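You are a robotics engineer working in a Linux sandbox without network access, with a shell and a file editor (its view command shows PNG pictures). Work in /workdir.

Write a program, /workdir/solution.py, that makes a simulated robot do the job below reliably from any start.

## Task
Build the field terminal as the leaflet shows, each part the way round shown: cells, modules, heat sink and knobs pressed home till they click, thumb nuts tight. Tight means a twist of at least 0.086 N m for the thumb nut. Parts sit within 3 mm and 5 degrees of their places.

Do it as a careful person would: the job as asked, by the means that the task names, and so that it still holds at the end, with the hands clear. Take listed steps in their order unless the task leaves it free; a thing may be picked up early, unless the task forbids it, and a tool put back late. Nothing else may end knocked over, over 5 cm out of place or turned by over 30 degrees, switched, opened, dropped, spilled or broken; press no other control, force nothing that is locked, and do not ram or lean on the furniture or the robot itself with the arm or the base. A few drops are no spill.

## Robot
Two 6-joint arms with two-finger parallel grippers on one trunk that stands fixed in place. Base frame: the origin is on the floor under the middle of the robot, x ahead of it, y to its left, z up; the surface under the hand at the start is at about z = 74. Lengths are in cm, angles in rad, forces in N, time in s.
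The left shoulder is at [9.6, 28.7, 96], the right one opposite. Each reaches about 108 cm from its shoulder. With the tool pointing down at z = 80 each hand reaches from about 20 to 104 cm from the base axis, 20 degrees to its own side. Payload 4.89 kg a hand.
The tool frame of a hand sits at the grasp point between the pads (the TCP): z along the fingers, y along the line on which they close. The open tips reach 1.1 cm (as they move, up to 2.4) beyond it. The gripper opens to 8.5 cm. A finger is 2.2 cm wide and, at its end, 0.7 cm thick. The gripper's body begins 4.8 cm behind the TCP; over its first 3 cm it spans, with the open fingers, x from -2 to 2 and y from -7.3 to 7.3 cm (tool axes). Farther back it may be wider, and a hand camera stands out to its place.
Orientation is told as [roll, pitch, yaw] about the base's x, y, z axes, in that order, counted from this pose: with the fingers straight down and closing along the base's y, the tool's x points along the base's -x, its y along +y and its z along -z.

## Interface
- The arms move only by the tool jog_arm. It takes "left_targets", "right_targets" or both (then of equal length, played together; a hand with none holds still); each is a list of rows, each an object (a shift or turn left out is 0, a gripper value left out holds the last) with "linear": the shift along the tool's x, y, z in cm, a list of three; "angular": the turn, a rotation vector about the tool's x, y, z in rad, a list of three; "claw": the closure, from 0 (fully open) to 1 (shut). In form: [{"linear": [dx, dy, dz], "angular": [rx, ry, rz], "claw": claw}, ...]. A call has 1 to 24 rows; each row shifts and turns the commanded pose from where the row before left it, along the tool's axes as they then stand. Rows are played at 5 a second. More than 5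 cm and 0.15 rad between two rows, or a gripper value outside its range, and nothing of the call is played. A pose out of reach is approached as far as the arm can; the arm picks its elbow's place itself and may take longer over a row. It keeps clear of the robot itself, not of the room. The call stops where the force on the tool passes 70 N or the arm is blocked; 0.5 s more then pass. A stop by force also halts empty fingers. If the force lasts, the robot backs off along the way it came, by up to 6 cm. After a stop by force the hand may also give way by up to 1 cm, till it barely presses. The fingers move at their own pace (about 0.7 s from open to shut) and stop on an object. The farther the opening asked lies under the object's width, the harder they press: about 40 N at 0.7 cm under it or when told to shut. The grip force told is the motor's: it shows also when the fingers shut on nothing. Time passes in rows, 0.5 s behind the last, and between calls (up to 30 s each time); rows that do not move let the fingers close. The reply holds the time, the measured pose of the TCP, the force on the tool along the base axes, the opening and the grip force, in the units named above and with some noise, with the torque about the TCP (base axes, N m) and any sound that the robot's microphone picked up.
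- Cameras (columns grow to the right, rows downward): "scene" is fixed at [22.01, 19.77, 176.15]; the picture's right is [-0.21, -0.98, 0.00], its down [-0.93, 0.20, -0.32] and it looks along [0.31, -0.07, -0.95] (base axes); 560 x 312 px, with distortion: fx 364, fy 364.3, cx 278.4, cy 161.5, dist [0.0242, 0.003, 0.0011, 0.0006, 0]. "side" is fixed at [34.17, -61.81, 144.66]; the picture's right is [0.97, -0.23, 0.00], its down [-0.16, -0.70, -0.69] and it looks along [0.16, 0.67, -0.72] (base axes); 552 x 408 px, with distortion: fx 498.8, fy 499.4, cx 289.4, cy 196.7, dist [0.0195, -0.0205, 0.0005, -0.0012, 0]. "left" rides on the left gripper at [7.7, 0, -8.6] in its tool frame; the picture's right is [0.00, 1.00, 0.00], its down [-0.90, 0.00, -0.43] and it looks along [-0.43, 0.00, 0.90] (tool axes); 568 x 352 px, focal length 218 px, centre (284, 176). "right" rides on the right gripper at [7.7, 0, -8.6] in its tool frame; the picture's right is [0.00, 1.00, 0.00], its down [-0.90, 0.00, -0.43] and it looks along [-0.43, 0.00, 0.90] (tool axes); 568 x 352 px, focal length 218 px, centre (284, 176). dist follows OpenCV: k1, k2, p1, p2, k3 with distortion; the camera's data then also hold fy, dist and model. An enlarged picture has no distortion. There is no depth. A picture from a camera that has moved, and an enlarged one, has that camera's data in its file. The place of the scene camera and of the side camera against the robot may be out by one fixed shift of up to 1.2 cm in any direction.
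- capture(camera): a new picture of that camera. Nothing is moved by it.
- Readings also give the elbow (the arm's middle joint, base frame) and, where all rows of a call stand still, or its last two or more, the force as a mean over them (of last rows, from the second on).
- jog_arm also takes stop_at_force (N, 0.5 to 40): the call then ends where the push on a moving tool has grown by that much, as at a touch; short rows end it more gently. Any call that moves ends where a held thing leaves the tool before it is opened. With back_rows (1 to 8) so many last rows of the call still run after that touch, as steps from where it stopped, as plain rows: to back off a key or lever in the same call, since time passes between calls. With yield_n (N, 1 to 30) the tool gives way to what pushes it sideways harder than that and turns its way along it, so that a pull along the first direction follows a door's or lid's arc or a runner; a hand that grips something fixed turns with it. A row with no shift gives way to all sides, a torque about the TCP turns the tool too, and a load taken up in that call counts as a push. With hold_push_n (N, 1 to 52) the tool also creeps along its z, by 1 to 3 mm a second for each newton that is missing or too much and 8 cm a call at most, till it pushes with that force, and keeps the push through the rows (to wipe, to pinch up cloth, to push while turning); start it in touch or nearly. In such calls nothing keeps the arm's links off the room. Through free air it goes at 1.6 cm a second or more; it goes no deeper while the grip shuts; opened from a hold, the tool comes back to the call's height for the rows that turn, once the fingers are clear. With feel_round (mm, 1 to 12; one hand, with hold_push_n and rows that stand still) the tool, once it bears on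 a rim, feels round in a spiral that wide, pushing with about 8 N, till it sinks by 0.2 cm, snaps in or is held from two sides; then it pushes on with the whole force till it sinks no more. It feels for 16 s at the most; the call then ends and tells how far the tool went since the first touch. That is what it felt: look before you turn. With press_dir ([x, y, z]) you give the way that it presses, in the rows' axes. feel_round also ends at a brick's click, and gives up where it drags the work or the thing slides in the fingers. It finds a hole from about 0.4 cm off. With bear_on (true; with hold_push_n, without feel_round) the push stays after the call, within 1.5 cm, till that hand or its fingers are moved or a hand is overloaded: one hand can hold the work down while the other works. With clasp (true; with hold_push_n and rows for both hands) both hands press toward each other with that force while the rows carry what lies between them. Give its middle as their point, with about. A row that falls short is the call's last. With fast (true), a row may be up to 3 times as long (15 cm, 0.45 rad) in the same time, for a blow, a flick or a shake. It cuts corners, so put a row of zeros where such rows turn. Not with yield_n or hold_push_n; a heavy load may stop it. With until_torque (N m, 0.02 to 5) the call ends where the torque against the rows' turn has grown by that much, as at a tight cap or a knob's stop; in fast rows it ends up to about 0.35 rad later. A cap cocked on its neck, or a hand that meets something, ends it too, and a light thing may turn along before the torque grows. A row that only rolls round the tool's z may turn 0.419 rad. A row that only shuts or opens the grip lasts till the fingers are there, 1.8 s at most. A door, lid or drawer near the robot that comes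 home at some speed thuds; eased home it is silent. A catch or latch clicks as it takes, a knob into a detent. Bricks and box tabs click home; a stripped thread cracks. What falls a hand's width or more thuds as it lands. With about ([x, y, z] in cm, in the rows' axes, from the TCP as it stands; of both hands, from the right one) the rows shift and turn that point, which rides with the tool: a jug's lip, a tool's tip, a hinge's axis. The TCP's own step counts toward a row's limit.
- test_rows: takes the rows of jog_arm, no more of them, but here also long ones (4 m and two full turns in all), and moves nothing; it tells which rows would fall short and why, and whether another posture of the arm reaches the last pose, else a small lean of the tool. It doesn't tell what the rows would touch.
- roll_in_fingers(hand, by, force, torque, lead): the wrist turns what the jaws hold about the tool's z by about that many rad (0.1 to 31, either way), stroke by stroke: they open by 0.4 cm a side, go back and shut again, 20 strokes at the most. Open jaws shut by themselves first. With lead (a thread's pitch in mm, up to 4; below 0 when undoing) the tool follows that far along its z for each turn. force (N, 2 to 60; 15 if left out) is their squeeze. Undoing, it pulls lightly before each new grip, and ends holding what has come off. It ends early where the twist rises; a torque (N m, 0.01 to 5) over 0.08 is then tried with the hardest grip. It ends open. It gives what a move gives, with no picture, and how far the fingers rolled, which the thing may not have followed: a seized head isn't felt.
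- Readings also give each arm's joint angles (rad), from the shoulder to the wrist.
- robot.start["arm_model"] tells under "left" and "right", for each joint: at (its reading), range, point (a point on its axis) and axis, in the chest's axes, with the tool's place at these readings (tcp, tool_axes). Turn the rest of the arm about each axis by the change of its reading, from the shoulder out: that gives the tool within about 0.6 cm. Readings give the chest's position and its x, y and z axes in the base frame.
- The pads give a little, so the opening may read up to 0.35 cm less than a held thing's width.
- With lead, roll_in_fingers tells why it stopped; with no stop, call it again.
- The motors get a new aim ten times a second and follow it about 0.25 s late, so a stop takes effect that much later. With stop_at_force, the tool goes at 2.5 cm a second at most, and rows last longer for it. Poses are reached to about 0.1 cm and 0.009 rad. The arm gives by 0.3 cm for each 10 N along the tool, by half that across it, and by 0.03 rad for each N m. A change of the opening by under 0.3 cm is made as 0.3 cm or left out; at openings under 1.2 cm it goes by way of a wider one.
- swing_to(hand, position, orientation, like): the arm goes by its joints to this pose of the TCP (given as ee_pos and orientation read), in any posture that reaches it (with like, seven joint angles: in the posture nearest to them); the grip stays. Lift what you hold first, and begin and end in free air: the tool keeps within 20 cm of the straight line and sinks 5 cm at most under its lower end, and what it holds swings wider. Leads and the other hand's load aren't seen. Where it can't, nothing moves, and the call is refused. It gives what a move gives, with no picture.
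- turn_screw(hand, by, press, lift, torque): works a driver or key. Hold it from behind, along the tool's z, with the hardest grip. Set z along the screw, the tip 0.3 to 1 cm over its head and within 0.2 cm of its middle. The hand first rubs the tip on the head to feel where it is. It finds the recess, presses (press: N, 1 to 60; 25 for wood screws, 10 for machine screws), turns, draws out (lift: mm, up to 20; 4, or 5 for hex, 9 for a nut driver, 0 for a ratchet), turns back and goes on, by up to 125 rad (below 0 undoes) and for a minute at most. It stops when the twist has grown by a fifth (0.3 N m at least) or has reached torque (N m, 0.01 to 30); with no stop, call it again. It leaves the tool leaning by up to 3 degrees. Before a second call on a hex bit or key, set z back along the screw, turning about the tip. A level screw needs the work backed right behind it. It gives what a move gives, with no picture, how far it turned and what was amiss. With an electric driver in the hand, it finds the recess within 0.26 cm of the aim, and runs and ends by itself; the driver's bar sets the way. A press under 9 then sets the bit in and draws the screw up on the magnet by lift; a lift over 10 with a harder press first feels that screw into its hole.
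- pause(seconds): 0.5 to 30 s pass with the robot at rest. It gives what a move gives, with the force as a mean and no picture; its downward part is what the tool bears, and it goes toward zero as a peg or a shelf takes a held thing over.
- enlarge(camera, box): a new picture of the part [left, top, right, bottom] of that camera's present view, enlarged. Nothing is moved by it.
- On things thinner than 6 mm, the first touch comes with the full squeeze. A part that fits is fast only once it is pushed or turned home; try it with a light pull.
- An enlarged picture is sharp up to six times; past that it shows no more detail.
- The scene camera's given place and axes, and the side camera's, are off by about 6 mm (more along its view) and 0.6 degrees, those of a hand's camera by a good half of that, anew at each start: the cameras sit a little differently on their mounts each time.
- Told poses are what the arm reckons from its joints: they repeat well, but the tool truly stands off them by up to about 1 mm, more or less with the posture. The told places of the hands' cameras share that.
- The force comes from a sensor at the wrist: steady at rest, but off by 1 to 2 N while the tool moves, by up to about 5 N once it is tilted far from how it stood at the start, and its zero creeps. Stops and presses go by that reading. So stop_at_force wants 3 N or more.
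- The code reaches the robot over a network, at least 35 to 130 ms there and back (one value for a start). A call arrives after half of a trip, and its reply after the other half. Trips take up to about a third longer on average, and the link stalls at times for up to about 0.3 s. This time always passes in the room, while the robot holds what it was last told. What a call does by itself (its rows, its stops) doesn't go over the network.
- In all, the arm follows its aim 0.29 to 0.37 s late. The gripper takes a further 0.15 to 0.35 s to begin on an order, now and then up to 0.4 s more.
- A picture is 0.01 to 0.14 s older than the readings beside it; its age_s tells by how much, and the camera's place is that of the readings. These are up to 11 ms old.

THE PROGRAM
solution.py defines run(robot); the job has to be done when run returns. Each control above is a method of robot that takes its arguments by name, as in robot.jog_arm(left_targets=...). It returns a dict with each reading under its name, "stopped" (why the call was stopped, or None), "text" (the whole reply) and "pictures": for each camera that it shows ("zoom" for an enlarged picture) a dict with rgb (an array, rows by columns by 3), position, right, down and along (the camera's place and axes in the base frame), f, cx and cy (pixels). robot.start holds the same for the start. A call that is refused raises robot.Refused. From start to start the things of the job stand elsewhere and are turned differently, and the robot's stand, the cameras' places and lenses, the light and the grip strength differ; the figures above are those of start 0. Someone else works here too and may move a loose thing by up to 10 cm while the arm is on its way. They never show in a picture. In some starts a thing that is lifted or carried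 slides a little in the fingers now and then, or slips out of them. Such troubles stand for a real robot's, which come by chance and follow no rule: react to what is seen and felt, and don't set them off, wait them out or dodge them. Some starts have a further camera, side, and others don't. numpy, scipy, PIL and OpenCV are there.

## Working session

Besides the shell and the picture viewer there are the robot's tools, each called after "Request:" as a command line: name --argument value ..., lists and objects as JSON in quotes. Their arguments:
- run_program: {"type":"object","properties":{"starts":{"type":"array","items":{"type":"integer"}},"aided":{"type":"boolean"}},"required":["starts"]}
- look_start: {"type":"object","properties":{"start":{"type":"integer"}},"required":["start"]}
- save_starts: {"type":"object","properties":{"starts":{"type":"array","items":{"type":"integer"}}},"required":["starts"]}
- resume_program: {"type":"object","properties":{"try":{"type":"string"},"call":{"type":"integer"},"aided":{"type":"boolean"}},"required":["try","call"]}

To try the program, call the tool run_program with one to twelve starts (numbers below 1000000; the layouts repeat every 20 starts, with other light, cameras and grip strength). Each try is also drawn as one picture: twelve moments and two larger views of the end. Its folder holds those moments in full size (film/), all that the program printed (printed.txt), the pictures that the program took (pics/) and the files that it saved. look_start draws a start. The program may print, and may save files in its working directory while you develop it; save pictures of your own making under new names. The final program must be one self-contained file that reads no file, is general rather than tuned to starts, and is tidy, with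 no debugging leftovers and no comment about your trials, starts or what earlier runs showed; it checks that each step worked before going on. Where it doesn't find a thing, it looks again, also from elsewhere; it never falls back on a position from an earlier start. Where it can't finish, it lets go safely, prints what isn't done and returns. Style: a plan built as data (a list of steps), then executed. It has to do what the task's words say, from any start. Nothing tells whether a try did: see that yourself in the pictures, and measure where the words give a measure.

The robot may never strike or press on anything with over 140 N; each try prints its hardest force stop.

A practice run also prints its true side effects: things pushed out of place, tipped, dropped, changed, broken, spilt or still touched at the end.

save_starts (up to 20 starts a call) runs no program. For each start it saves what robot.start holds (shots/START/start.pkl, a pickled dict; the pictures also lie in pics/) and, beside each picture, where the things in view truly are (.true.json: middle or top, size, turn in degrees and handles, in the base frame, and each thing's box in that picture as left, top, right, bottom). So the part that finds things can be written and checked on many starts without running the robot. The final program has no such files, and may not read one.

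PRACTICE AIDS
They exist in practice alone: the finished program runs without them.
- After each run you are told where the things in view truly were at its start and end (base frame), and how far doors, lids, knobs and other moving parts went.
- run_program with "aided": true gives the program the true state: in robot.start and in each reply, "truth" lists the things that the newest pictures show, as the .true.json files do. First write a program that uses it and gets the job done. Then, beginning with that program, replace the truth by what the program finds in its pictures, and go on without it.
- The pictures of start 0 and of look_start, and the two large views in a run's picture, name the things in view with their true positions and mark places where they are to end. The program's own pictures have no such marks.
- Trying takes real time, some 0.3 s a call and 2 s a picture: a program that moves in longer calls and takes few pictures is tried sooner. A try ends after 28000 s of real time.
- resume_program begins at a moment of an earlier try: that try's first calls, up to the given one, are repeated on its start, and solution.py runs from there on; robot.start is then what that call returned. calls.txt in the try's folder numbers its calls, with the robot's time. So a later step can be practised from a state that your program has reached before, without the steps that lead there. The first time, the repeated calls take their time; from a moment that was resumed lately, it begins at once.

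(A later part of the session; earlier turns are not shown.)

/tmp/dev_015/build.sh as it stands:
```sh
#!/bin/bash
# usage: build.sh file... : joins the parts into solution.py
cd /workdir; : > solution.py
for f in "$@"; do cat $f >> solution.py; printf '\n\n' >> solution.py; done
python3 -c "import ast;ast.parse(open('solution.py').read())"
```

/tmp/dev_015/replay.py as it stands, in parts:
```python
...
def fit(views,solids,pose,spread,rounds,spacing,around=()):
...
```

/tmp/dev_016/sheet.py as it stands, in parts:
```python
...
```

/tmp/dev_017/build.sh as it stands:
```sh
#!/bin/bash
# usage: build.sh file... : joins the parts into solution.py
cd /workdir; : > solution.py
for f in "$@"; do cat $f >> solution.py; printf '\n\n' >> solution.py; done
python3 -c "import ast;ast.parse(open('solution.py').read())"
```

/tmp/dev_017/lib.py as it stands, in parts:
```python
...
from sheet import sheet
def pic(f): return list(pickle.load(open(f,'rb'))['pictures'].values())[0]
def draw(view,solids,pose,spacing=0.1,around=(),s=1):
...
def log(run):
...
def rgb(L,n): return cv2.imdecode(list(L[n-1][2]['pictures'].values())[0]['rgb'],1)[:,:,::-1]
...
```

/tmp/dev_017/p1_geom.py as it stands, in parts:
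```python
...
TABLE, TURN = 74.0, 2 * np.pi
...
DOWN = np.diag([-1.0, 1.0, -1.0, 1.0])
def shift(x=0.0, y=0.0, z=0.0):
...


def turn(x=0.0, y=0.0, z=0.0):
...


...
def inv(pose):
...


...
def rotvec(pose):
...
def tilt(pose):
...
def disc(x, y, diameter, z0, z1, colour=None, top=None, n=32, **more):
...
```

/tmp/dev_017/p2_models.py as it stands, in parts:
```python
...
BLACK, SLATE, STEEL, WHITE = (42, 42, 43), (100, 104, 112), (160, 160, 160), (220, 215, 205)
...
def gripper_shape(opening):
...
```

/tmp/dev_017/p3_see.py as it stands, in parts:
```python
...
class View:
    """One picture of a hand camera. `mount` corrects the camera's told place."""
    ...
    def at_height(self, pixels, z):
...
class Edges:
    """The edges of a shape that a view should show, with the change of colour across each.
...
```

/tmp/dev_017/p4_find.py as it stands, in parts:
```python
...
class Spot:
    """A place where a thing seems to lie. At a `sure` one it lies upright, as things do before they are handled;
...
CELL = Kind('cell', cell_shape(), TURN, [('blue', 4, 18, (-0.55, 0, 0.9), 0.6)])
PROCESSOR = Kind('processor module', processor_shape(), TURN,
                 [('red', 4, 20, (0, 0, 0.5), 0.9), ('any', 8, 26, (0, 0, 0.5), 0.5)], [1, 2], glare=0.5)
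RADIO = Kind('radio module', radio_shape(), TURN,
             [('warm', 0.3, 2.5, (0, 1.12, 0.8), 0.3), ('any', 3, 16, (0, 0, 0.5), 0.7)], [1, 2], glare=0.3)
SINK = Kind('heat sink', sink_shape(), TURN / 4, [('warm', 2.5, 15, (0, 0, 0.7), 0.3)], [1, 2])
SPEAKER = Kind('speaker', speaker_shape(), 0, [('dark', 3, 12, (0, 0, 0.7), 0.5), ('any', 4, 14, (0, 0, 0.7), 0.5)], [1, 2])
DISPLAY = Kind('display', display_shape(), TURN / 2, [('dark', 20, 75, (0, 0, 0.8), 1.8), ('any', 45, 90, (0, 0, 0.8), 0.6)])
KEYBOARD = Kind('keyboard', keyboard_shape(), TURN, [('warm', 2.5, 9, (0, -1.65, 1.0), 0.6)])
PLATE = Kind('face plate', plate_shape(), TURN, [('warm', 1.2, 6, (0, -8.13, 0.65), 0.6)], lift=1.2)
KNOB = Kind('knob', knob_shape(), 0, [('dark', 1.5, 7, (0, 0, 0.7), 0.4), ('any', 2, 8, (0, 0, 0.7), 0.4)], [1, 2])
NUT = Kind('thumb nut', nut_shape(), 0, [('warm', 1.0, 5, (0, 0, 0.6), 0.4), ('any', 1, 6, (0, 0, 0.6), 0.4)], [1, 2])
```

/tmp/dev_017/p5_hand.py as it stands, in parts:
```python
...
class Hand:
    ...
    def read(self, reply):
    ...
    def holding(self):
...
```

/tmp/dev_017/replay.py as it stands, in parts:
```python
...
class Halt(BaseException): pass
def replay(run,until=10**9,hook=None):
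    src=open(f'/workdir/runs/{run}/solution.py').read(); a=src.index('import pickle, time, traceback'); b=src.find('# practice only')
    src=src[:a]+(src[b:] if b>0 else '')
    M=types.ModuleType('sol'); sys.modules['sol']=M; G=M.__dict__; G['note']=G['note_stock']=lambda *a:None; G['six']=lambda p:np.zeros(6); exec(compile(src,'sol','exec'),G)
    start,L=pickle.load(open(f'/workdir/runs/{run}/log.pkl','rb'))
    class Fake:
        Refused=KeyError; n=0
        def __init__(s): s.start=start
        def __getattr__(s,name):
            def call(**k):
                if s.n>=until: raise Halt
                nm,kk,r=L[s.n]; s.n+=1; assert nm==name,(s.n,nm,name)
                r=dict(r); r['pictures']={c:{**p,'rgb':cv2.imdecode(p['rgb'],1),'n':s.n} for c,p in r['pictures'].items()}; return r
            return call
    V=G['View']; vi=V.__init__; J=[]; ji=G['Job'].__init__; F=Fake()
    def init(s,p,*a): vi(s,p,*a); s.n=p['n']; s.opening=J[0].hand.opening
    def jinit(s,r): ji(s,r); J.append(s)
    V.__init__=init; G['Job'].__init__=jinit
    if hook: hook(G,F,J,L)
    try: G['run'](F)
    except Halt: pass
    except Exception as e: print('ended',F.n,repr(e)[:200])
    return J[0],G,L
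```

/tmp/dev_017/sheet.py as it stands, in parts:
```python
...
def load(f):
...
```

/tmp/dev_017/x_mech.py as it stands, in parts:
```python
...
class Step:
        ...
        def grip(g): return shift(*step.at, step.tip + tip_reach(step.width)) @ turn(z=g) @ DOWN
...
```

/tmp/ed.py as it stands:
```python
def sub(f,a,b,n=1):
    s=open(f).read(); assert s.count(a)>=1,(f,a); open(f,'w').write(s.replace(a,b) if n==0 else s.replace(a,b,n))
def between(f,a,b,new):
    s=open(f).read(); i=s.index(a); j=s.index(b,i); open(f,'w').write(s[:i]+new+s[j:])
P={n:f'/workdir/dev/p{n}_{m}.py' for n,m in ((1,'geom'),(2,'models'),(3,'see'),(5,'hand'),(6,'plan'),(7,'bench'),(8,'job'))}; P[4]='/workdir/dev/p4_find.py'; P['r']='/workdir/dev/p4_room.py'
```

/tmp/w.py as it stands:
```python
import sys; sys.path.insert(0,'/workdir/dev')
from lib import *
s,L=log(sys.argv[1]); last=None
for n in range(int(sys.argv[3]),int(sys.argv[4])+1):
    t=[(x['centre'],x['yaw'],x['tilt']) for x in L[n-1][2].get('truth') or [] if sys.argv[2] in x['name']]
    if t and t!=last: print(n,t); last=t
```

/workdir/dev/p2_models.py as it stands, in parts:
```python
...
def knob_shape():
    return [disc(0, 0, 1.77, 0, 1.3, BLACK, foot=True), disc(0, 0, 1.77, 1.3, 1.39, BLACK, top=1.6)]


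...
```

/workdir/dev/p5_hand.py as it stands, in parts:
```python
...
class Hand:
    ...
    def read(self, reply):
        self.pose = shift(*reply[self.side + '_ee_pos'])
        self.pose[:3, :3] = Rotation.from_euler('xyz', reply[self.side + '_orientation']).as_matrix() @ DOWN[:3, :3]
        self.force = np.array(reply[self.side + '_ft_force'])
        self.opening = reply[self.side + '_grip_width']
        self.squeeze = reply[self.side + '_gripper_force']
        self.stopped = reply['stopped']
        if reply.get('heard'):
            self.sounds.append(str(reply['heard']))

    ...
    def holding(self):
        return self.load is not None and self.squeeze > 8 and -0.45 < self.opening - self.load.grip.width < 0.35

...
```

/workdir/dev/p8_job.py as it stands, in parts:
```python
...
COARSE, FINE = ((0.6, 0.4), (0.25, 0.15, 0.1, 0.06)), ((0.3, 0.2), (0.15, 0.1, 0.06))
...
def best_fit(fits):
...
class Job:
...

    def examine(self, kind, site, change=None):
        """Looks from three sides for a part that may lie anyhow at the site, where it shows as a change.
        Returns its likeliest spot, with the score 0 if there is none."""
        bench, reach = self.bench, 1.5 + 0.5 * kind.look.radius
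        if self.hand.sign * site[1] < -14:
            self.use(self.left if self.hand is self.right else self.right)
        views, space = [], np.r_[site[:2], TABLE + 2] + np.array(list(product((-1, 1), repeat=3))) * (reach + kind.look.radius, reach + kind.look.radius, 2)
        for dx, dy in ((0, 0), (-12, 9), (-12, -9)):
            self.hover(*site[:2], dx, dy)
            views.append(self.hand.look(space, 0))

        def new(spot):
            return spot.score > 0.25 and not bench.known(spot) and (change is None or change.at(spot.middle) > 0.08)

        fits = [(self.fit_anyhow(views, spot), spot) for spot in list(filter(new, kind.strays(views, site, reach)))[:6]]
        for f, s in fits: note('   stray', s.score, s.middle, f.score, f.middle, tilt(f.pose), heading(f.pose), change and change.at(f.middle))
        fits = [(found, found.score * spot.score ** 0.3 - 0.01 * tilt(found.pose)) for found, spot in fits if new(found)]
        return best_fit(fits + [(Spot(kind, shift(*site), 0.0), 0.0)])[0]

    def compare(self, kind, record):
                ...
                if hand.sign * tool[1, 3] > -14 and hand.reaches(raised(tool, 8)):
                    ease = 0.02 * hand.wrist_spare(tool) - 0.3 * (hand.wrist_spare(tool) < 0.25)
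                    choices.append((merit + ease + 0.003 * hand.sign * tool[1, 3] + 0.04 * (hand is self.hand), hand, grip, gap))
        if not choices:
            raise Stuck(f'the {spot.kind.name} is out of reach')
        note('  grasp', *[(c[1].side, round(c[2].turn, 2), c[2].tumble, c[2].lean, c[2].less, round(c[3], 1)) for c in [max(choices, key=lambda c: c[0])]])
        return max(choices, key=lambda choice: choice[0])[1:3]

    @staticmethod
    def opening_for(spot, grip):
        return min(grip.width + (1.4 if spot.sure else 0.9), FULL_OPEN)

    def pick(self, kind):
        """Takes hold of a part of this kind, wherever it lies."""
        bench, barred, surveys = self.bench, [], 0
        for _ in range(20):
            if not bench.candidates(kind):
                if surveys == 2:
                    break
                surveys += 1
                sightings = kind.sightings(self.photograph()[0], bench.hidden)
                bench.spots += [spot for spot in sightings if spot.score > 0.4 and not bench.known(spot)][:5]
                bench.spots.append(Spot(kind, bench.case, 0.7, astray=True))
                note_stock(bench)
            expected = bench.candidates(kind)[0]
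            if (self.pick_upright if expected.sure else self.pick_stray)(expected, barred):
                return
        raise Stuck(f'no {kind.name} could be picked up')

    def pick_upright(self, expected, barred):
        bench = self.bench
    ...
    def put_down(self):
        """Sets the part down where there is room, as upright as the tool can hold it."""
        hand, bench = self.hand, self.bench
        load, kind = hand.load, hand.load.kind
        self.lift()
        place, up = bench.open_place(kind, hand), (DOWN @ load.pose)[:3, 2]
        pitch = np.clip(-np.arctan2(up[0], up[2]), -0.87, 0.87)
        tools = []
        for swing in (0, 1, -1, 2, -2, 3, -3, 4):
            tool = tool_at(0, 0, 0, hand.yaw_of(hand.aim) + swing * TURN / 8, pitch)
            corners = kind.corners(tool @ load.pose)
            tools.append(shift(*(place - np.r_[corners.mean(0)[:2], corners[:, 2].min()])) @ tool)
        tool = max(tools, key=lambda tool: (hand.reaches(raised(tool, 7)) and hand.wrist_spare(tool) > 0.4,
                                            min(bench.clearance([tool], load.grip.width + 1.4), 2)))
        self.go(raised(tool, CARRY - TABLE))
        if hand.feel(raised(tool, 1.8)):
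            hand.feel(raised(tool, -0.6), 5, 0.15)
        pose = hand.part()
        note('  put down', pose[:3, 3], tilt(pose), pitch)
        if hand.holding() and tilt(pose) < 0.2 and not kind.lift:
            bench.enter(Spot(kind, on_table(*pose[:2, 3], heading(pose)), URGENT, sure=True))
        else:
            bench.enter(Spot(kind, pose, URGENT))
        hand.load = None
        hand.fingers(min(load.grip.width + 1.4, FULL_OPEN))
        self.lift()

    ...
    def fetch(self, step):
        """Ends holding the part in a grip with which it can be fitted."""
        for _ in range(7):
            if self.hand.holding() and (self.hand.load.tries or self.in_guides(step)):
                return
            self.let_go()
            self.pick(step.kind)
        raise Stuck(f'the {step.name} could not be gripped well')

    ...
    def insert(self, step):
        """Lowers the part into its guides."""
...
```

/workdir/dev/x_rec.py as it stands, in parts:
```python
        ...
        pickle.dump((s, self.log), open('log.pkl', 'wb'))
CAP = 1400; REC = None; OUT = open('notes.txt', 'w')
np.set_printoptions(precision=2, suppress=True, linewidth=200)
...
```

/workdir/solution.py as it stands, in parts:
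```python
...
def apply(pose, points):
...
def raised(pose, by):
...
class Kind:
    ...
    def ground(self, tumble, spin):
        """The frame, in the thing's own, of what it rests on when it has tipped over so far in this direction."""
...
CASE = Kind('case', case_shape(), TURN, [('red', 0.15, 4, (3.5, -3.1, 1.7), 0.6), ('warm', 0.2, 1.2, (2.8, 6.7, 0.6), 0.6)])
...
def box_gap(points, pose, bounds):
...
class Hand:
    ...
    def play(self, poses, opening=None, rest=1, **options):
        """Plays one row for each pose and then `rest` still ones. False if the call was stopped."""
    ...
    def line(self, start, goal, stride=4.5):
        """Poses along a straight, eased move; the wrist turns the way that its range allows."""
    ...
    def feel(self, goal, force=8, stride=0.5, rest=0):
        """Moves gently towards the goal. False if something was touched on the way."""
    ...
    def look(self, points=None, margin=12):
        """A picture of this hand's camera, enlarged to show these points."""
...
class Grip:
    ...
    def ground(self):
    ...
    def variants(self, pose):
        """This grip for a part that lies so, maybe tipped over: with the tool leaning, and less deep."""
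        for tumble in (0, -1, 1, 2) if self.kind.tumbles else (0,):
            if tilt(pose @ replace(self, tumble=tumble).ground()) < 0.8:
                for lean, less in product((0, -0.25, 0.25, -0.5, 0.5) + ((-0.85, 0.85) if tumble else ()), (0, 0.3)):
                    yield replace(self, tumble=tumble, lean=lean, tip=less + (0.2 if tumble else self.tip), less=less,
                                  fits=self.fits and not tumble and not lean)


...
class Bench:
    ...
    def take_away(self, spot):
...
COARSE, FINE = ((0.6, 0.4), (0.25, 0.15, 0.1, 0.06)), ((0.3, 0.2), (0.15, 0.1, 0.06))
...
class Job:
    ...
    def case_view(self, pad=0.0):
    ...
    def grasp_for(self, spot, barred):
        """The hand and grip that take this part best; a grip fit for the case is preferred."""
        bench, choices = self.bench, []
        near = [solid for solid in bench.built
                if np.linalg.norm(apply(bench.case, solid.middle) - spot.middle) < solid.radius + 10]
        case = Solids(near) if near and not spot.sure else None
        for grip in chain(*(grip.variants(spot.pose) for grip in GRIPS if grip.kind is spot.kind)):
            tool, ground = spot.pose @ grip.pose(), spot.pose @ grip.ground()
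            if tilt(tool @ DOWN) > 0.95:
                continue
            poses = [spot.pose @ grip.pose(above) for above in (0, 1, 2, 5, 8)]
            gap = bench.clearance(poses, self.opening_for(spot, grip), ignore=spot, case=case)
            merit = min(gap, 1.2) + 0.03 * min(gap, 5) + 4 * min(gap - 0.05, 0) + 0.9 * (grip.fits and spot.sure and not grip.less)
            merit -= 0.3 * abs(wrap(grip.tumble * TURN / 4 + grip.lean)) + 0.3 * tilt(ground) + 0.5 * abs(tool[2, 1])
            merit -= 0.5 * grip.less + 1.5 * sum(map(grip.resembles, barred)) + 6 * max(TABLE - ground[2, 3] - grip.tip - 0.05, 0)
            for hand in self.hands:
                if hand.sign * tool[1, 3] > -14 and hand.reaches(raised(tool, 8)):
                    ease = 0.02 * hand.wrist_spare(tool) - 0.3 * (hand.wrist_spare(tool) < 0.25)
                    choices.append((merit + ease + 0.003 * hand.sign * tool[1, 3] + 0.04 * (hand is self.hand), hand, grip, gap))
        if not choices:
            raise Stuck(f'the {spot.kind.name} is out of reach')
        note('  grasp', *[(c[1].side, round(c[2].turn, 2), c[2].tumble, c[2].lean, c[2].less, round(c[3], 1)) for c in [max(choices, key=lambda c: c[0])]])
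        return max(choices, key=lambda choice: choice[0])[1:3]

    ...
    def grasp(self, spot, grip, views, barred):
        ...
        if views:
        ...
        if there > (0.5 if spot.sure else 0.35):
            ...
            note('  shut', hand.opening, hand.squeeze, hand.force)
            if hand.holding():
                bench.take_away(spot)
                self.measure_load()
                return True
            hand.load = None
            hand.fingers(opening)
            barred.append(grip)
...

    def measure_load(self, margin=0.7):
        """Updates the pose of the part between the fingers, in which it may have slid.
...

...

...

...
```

```bash
cd /workdir; for s in 7 4 9 8; do python3 /tmp/w.py 017_start$s knob 116 130 | tail -1; done; cat runs/015_start{2,8}/notes.txt runs/016_start{15,6}/notes.txt | grep -E "=====|shut" | awk '/=====/{n=$4$5} /shut/{a[n]=a[n]" "$4} END{for(k in a) print k, a[k]}' | sort
```

```text
121 [([72.5, 34.7, 74.7], 102.0, 180), ([42.7, 16.2, 74.7], -13.0, 0)]
118 [([37.5, 12.1, 74.7], -44.0, 180), ([73.2, 23.4, 74.7], 166.0, 0)]
120 [([71.7, 33.5, 74.7], 119.0, 180), ([78.5, -8.5, 74.7], 174.0, 0)]
119 [([72.1, -17.1, 74.7], 122.0, 0), ([72.5, -21.9, 74.7], -15.0, 0)]
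backcell  1.85 1.85 6.46 1.79 1.76 1.82 1.84 1.84
display  5.41 5.4 5.41 5.4 5.4
faceplate  3.73 3.72 3.68 3.68 3.73 3.73
frontcell  1.85 1.85 1.82 1.79 1.79 1.84
heatsink  2.61 2.6 2.59 2.59 2.59 2.59 2.59 1.59 2.59 2.59 2.59
keyboard  5.41 5.4 5.41 5.4 5.4
knob1  1.75 1.79 1.79 1.76
knob2  1.82 1.76 1.79 1.81 1.76
processormodule  3.2 3.19 3.2 3.21
radiomodule  2.41 3.19 2.41 3.2 2.4 2.4
speaker  2.61 2.55 2.56 2.59 2.73 2.57 2.57 2.59
thumbnut  1.49 1.49 1.58 1.55 1.48 1.57 1.48 1.6 1.57 1.47 1.57 1.6 1.6 1.57 1.49 1.57 1.49 1.49 1.57 1.49 1.59 1.49 1.57
```

```bash
cd /workdir; cat > /tmp/x4.py <<'EOF'
import sys; sys.path.insert(0,'/workdir/dev')
from lib import *
rows=[]
for run,ns in (('017_start7',(128,131,135)),('017_start4',(125,128,132)),('017_start9',(127,130,134)),('017_start8',(126,129,133))):
    s,L=log(run); ims=[]
    for n in (ns[0]-4,ns[0])+ns[1:]:
        while L[n-1][0]!='enlarge': n+=1
        im=rgb(L,n)[:,:,::-1]
        if n<=ns[0]: im=cv2.resize(im[176-70:176+70,284-113:284+113],(568,352),interpolation=cv2.INTER_CUBIC)
        ims.append(cv2.resize(im,(400,248),interpolation=cv2.INTER_AREA))
    rows.append(np.hstack(ims))
cv2.imwrite('/tmp/a.jpg',np.vstack(rows),[1,90])
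EOF
python3 /tmp/x4.py
```

```text
(no output)
```

View /tmp/a.jpg

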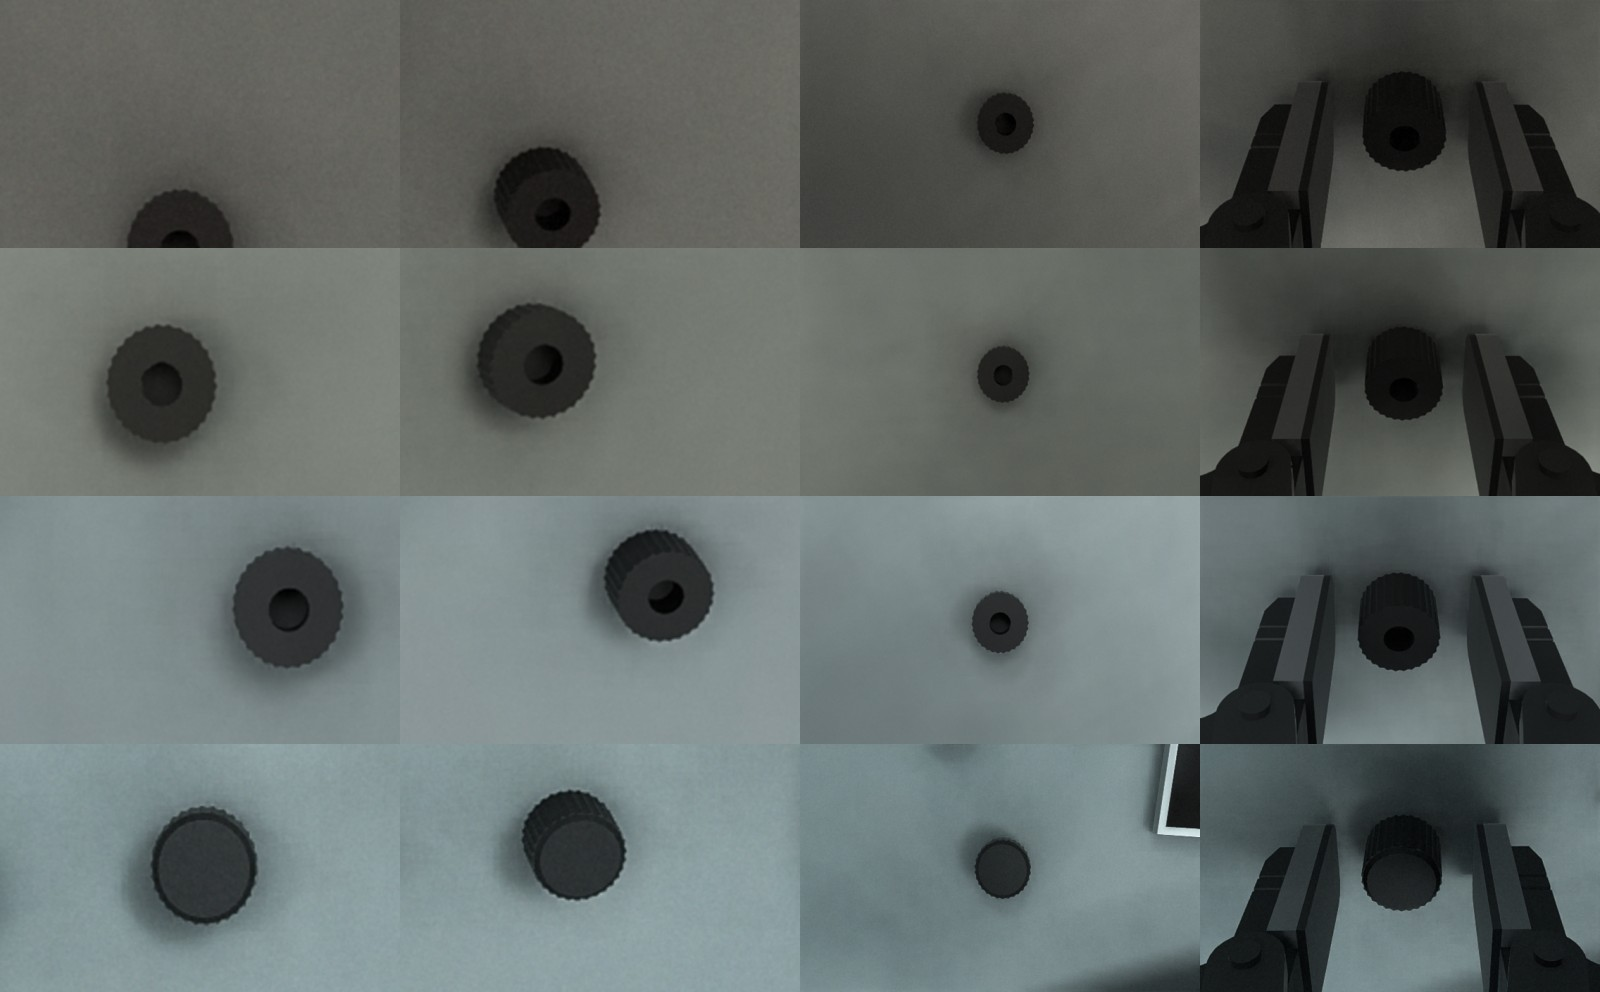

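```bash
cd /workdir; cat > /tmp/e5.py <<'EOF'
exec(open('/tmp/ed.py').read())
sub(P[2],"    return [disc(0, 0, 1.77, 0, 1.3, BLACK, foot=True), disc(0, 0, 1.77, 1.3, 1.39, BLACK, top=1.6)]",
"""    return [disc(0, 0, 0.65, -0.005, 0.1, (10, 10, 10), n=16, foot=True), disc(0, 0, 1.77, 0, 1.3, BLACK, foot=True),
            disc(0, 0, 1.77, 1.3, 1.39, BLACK, top=1.6)]""")
sub(P[8],"""    def examine(self""","""    @staticmethod
    def right_way_up(views, spot):
        \"\"\"Knobs and nuts look much the same from both ends; the bore or the collar tells which is the underside.\"\"\"
        kind, middle = spot.kind, shift(*spot.kind.middle)

        def evidence(pose):
            around = [(kind.solids, pose)]
            count = sum(len(Edges(view, kind.solids[:1], pose, 0.06, around).points) for view in views)
            share = count and fit(views, kind.solids[:1], pose, (0.05, 0.05, 0.03, 0, 0, 0), FINE[1:], 0.06, around)[1]
            note('   underside', tilt(pose), count, share)
            return count * (share - 0.45)

        return replace(spot, pose=max((spot.pose, spot.pose @ middle @ turn(x=np.pi) @ inv(middle)), key=evidence))

    def examine(self""")
sub(P[8],"""        return best_fit(fits + [(Spot(kind, shift(*site), 0.0), 0.0)])[0]
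""","""        spot = best_fit(fits + [(Spot(kind, shift(*site), 0.0), 0.0)])[0]
        return self.right_way_up(views, spot) if fits and kind in (KNOB, NUT) else spot
""")
sub(P[8],"if hand.holding() and tilt(pose) < 0.2 and not kind.lift:","if hand.holding() and tilt(pose) < 0.2 and not (kind.lift or load.grip.tumble):")
sub(P[8],"        for _ in range(7):\n            if self.hand.holding()","        for _ in range(12):\n            if self.hand.holding()")
sub(P[5],"self.load.grip.width < 0.35","self.load.grip.width < 0.18")
EOF
python3 /tmp/e5.py
cat > /tmp/x5.py <<'EOF'
import sys,time,re; sys.path.insert(0,'/workdir/dev')
from replay import *
out=[]
for run in sys.argv[2:]:
    def hook(G,F,J,L): G['Bench'].take_stock=lambda *a:(_ for _ in ()).throw(Halt())
    j,G,L=replay(run,hook=hook)
    notes=open(f'/workdir/runs/{run}/notes.txt').read().split('\n')
    for n in sorted({int(l[1:].split()[0]) for l in notes if ' stray ' in l}):
        ns=[k for k in range(n-12,n+1) if L[k-1][0]=='enlarge'][-3:]; vs=[]
        for k in ns:
            side=L[k-1][1]['camera']; r=next(L[m][2] for m in range(k-2,0,-1) if 'time_s' in L[m][2] and side+'_ee_pos' in L[m][2])
            vs.append((k,side,r[side+'_ee_pos'],r[side+'_orientation'],r[side+'_grip_width'],L[k-1][2]['pictures']['zoom']))
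        out.append(dict(run=run,n=n,mount={h.side:h.mount.copy() for h in j.hands},case=j.bench.case,views=vs,truth=L[n-1][2].get('truth') or []))
pickle.dump(out,open(sys.argv[1],'wb'))
EOF
sed -i "s/a=src.index('import pickle, time, traceback'); b=src.find('# practice only')/a=src.index('import pickle, time, traceback'); b=src.find('# practice only: lets')/" dev/replay.py
timeout 500 python3 /tmp/x5.py /tmp/ex17.pkl 017_start{2,6,8,4,7,9}
cat > /tmp/x6.py <<'EOF'
import sys,time; sys.path.insert(0,'/workdir/dev')
from lib import *
for f in sorted(glob.glob('/workdir/dev/p[5-8]_*.py')): exec(compile(open(f).read(),f,'exec'))
N=[]
note=lambda *a:N.append(a)
def six(p): return np.r_[p[:3, 3], rotvec(p)]
s,L=log('010_start6'); del L
class R: start=s
def views(it):
    V=[]
    for k,side,pos,ori,w,p in it['views']:
        T=shift(*pos); T[:3,:3]=Rotation.from_euler('xyz',ori).as_matrix()@DOWN[:3,:3]
        V.append(View({**p,'rgb':cv2.imdecode(p['rgb'],1)},it['mount'][side],[(gripper_shape(w),T)]))
    return V
KEY={'radio':RADIO,'processor':PROCESSOR,'cell':CELL,'speaker':SPEAKER,'sink':SINK,'display':DISPLAY,'keyboard':KEYBOARD,'plate':PLATE,'knob':KNOB,'nut':NUT}
if __name__=='__main__':
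  for it in pickle.load(open(sys.argv[1],'rb')):
    V=views(it); mid=V[0].at_height([V[0].size/2],TABLE+1)[0]
    t=min([t for t in it['truth'] if any(k in t['name'] for k in KEY)],key=lambda t:np.linalg.norm(t['centre']-mid)); key=next(k for k in KEY if k in t['name'])
    if key not in sys.argv[2:]: continue
    j=Job(R); j.bench.case=it['case']; Q=list(V); j.hover=lambda *a:None; j.use=lambda h:None; j.hand.look=lambda *a:Q.pop(0); N.clear()
    f=j.examine(KEY[key],mid)
    print(it['run'][4:],it['n'],key,t['tilt'],'->',round(np.degrees(tilt(f.pose))),round(f.score,2),(f.middle-t['centre']).round(1),[(round(np.degrees(a[1])),a[2],round(a[3],2)) for a in N if 'underside' in a[0]],flush=True)
EOF
timeout 280 python3 /tmp/x6.py /tmp/ex17.pkl knob > /tmp/o1.txt & timeout 280 python3 /tmp/x6.py /tmp/ex17.pkl nut > /tmp/o2.txt; wait; cat /tmp/o[12].txt
```

```text
start2 89 knob 0 -> 1 0.99 [ 0.1 -0.1 -0. ] [(1, 0, 0), (179, 102, 0.01)]
start2 108 knob 0 -> 1 0.93 [ 0.1 -0.1 -0.2] [(1, 0, 0), (179, 102, 0.02)]
start2 126 knob 0 -> 1 0.86 [ 0.1 -0.  -0.1] [(1, 0, 0), (179, 102, 0.0)]
start6 89 knob 0 -> 3 0.9 [ 0.1  0.  -0.1] [(3, 0, 0), (177, 102, 0.0)]
start6 109 knob 0 -> 3 0.87 [-0.1 -0.1  0. ] [(3, 0, 0), (177, 102, 0.02)]
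start6 127 knob 0 -> 4 0.8 [ 0.  -0.1 -0.1] [(4, 0, 0), (176, 102, 0.04)]
start6 238 knob 0 -> 9 0.71 [10.  -5.6  2.2] [(9, 0, 0), (171, 102, 0.12)]
start6 247 knob 0 -> 9 0.69 [10.  -5.5  2.1] [(9, 0, 0), (171, 102, 0.21)]
start8 89 knob 0 -> 2 0.98 [-0.   0.1  0. ] [(2, 0, 0), (178, 102, 0.0)]
start8 108 knob 0 -> 1 0.99 [-0.1  0.1  0.1] [(1, 0, 0), (179, 102, 0.01)]
start8 126 knob 0 -> 2 0.98 [-0.   0.1 -0. ] [(2, 0, 0), (178, 102, 0.0)]
start4 88 knob 0 -> 2 0.96 [-0.1 -0.1 -0. ] [(2, 0, 0), (178, 102, 0.0)]
start4 107 knob 88 -> 86 0.97 [ 0.  -0.2 -0.1] [(86, 17, 0.87), (94, 8, 1.0)]
start4 125 knob 180 -> 179 0.98 [ 0.  -0.1 -0. ] [(1, 0, 0), (179, 102, 0.96)]
start7 90 knob 0 -> 2 0.94 [ 0.1  0.  -0. ] [(2, 0, 0), (178, 102, 0.0)]
start7 110 knob 88 -> 88 0.87 [ 0.1  0.  -0. ] [(88, 0, 0), (92, 22, 0.0)]
start7 128 knob 180 -> 178 0.9 [ 0.1 -0.  -0. ] [(2, 0, 0), (178, 102, 0.93)]
start9 89 knob 0 -> 4 0.83 [-0.1 -0.1  0.1] [(4, 0, 0), (176, 102, 0.0)]
start9 109 knob 88 -> 90 0.93 [-0.  -0.  -0.1] [(90, 0, 0), (90, 34, 0.41)]
start9 127 knob 180 -> 178 0.99 [0. 0. 0.] [(2, 0, 0), (178, 102, 0.99)]
start2 147 nut 0 -> 5 0.87 [ 0.2 -0.  -0.1] [(5, 0, 0), (175, 91, 0.07)]
start2 165 nut 0 -> 4 0.91 [ 0.2 -0.1 -0.1] [(4, 0, 0), (176, 91, 0.03)]
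start2 183 nut 0 -> 4 0.92 [ 0.2  0.  -0.1] [(4, 0, 0), (176, 95, 0.06)]
start6 148 nut 0 -> 2 0.91 [-0.  -0.   0.1] [(2, 0, 0), (178, 114, 0.06)]
start6 168 nut 90 -> 91 0.83 [-0.1 -0.  -0. ] [(91, 89, 0.82), (89, 120, 0.62)]
start6 186 nut 180 -> 179 0.93 [ 0.  -0.1 -0. ] [(179, 95, 0.93), (1, 0, 0)]
start8 148 nut 0 -> 1 0.87 [-0.   0.1  0. ] [(1, 0, 0), (179, 91, 0.0)]
start8 168 nut 0 -> 1 0.88 [0.  0.  0.1] [(1, 0, 0), (179, 95, 0.0)]
start8 186 nut 0 -> 1 0.89 [-0.  -0.   0.1] [(1, 0, 0), (179, 90, 0.0)]
start8 277 nut 0 -> 0 0.0 [ 3.5 -9.6  1. ] []
start4 146 nut 0 -> 1 0.94 [ 0.  -0.1  0. ] [(1, 0, 0), (179, 142, 0.19)]
start4 164 nut 90 -> 92 0.86 [ 0.  -0.1  0. ] [(92, 123, 0.89), (88, 88, 0.78)]
start4 183 nut 180 -> 177 0.87 [-0.1 -0.1 -0.1] [(177, 97, 0.85), (3, 0, 0)]
start7 149 nut 0 -> 1 0.93 [0.1 0.  0.1] [(1, 0, 0), (179, 102, 0.0)]Traceback (most recent call last):
  File "/tmp/x6.py", line 19, in <module>
    t=min([t for t in it['truth'] if any(k in t['name'] for k in KEY)],key=lambda t:np.linalg.norm(t['centre']-mid)); key=next(k for k in KEY if k in t['name'])
ValueError: min() iterable argument is empty
Traceback (most recent call last):
  File "/tmp/x6.py", line 19, in <module>
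    t=min([t for t in it['truth'] if any(k in t['name'] for k in KEY)],key=lambda t:np.linalg.norm(t['centre']-mid)); key=next(k for k in KEY if k in t['name'])
ValueError: min() iterable argument is empty
```

```bash
cd /workdir; python3 - <<'EOF'
import pickle
s,L=pickle.load(open('/workdir/runs/017_start2/log.pkl','rb'))
for a,b in ((369,378),(282,290),(314,321)):
  for n in range(a,b):
    nm,k,r=L[n-1]
    if nm=='jog_arm': print(n,r['left_ee_pos'],r['left_ft_force'],r['left_moment'],r['left_grip_width'],[ (t['centre'],t['tilt']) for t in r.get('truth') or [] if 'case' in t['name']])
s,L=pickle.load(open('/workdir/runs/015_start2/log.pkl','rb'))
import numpy as np
for n,(nm,k,r) in enumerate(L):
    if nm=='jog_arm':
        h='left' if 'left_targets' in k else 'right'
        if r[h+'_gripper_force']>8 and abs(r[h+'_grip_width']-3.7)<.2 or r[h+'_gripper_force']>8 and abs(r[h+'_grip_width']-5.4)<.2: print(n,r[h+'_ee_pos'][2],r[h+'_ft_force'][2],end=' | ')
EOF
```

```text
369 [72.13, 7.19, 84.43] [-0.5, 0.2, 2.0] [0.02, -0.04, -0.01] 3.56 [([65.0, 7.7, 76.6], 0)]
370 [72.08, 7.22, 78.94] [-0.2, 0.8, 1.3] [-0.07, -0.01, -0.01] 3.56 [([65.0, 7.7, 76.6], 0)]
371 [72.11, 7.25, 77.44] [-0.7, 0.5, 0.4] [-0.07, -0.07, 0.01] 3.56 [([65.0, 7.7, 76.6], 0)]
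373 [72.13, 7.3, 77.49] [0.0, 1.1, 0.9] [-0.04, -0.32, 0.04] 2.84 [([64.7, 7.7, 76.6], 0)]
375 [72.11, 7.27, 83.17] [-1.0, 1.0, -2.4] [-0.13, -0.34, 0.02] 2.9 [([64.7, 7.5, 81.5], 5)]
376 [48.72, 0.88, 81.3] [1.4, -0.4, 2.9] [0.1, 0.45, -0.04] 2.84 [([44.3, 6.9, 81.5], 63)]
377 [48.83, 0.91, 81.04] [0.3, 2.2, -1.1] [-0.24, 0.0, -0.02] 2.81 [([44.3, 6.9, 80.9], 60)]
282 [59.71, 8.41, 84.5] [0.3, 0.6, 0.7] [-0.15, 0.06, -0.03] 4.09 [([65.4, 7.7, 76.6], 0)]
283 [61.2, 8.73, 79.26] [-0.1, 0.8, 0.4] [-0.15, 0.02, -0.05] 4.09 [([65.4, 7.7, 76.6], 0)]
284 [61.64, 8.84, 77.65] [-0.2, 0.8, 0.2] [-0.14, -0.03, -0.05] 4.09 [([65.4, 7.7, 76.6], 0)]
286 [61.64, 8.83, 77.69] [-0.2, 1.0, 1.2] [-0.12, -0.06, -0.06] 3.2 [([65.4, 7.7, 76.6], 0)]
288 [61.65, 8.87, 84.02] [0.6, 1.2, -0.5] [-0.17, 0.07, -0.04] 3.2 [([65.4, 7.7, 76.6], 0)]
289 [49.42, 9.59, 83.49] [0.4, 0.2, 0.3] [-0.05, 0.06, -0.02] 3.2 [([65.4, 7.7, 76.6], 0)]
314 [78.4, 1.27, 84.1] [-0.4, 1.2, 0.7] [-0.2, -0.04, -0.02] 4.09 [([65.4, 7.7, 76.6], 0)]
315 [78.41, 1.26, 78.55] [0.4, 0.8, 1.3] [-0.13, 0.1, -0.02] 4.09 [([65.4, 7.7, 76.6], 0)]
316 [78.44, 1.24, 76.98] [0.3, 0.6, 0.9] [-0.1, 0.05, -0.01] 4.09 [([65.4, 7.7, 76.6], 0)]
318 [78.43, 1.24, 77.02] [0.1, 1.5, 1.8] [-0.26, 0.02, -0.02] 2.61 [([65.4, 7.7, 76.6], 0)]
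320 [78.41, 1.21, 83.49] [-0.2, 0.9, 0.8] [-0.14, -0.03, -0.04] 2.61 [([65.4, 7.7, 76.6], 0)]
260 76.2 0.5 | 262 83.56 -1.0 | 263 83.17 -0.3 | 265 83.19 -0.6 | 266 81.01 -0.1 | 269 79.68 -0.3 | 270 79.73 -0.4 | 271 78.89 3.7 | 272 78.89 7.9 | 286 76.22 0.5 | 288 83.59 -0.9 | 289 83.22 -0.5 | 291 83.3 -0.3 | 292 81.02 0.0 | 295 79.75 0.1 | 296 79.78 0.0 | 297 79.77 -0.3 | 298 78.92 1.1 | 299 78.91 8.6 | 314 77.79 1.0 | 316 83.61 -1.3 | 317 83.61 -0.8 | 319 83.6 -0.5 | 320 83.34 -1.4 | 323 81.98 -0.5 | 324 82.03 -1.0 | 325 82.02 -1.1 | 326 82.01 -0.6 | 327 80.12 1.3 | 328 80.11 5.9 | 
```

```bash
cd /workdir; cat > /tmp/e6.py <<'EOF'
exec(open('/tmp/ed.py').read())
f=P[8]
sub(f,"""            if hand.holding():
                bench.take_away(spot)
                self.measure_load()
                return True
""","""            if hand.holding() and (spot.sure or self.comes_free(spot)):
                bench.take_away(spot)
                self.measure_load()
                return True
""")
sub(f,"""    def measure_load(self""","""    def comes_free(self, spot):
        \"\"\"Lifts a part that lay by the case a little, and sets it back if the case comes along.\"\"\"
        hand, bench, start = self.hand, self.bench, self.hand.aim
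        if box_gap(spot.middle, bench.case, CASE.look.bounds) > spot.kind.look.radius + 1:
            return True
        if not hand.play(hand.line(start, raised(start, 1.2), 0.4), rest=2):
            return False
        views, spread = [self.case_view()], (0.5, 0.5, 0.5, 0.08, 0.08, 0.05)
        pose, share = best_fit(fit(views, bench.built, raised(bench.case, rise), spread, COARSE, 0.2) for rise in (0, 1.0))
        note('  lifted', six(inv(bench.case) @ pose), share)
        if share < 0.4 or apply(pose @ inv(bench.case), start[:3, 3])[2] < start[2, 3] + 0.6:
            return True
        hand.feel(start)
        return False

    def measure_load(self""")
sub(f,"            if tilt(tool @ DOWN) > 0.95:\n                continue\n","            if tilt(tool @ DOWN) > 1.0:\n                continue\n")
sub(P[6],".ground()) < 0.8:",".ground()) < 0.97:")
sub(f,"1.5 * sum(map(grip.resembles, barred))","1.5 * sum(map(grip.resembles, barred))")
EOF
python3 /tmp/e6.py; bash dev/build.sh dev/p[1-8]_*.py dev/x_rec.py; sed -i 's/^CAP = 1400/CAP = 1300/' solution.py; rm -rf /tmp/dev_018; cp -r dev /tmp/dev_018; python3 -c "
exec(open('/workdir/solution.py').read().replace(\"open('notes.txt', 'w')\",'None'))"
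```

```text
(no output)
```

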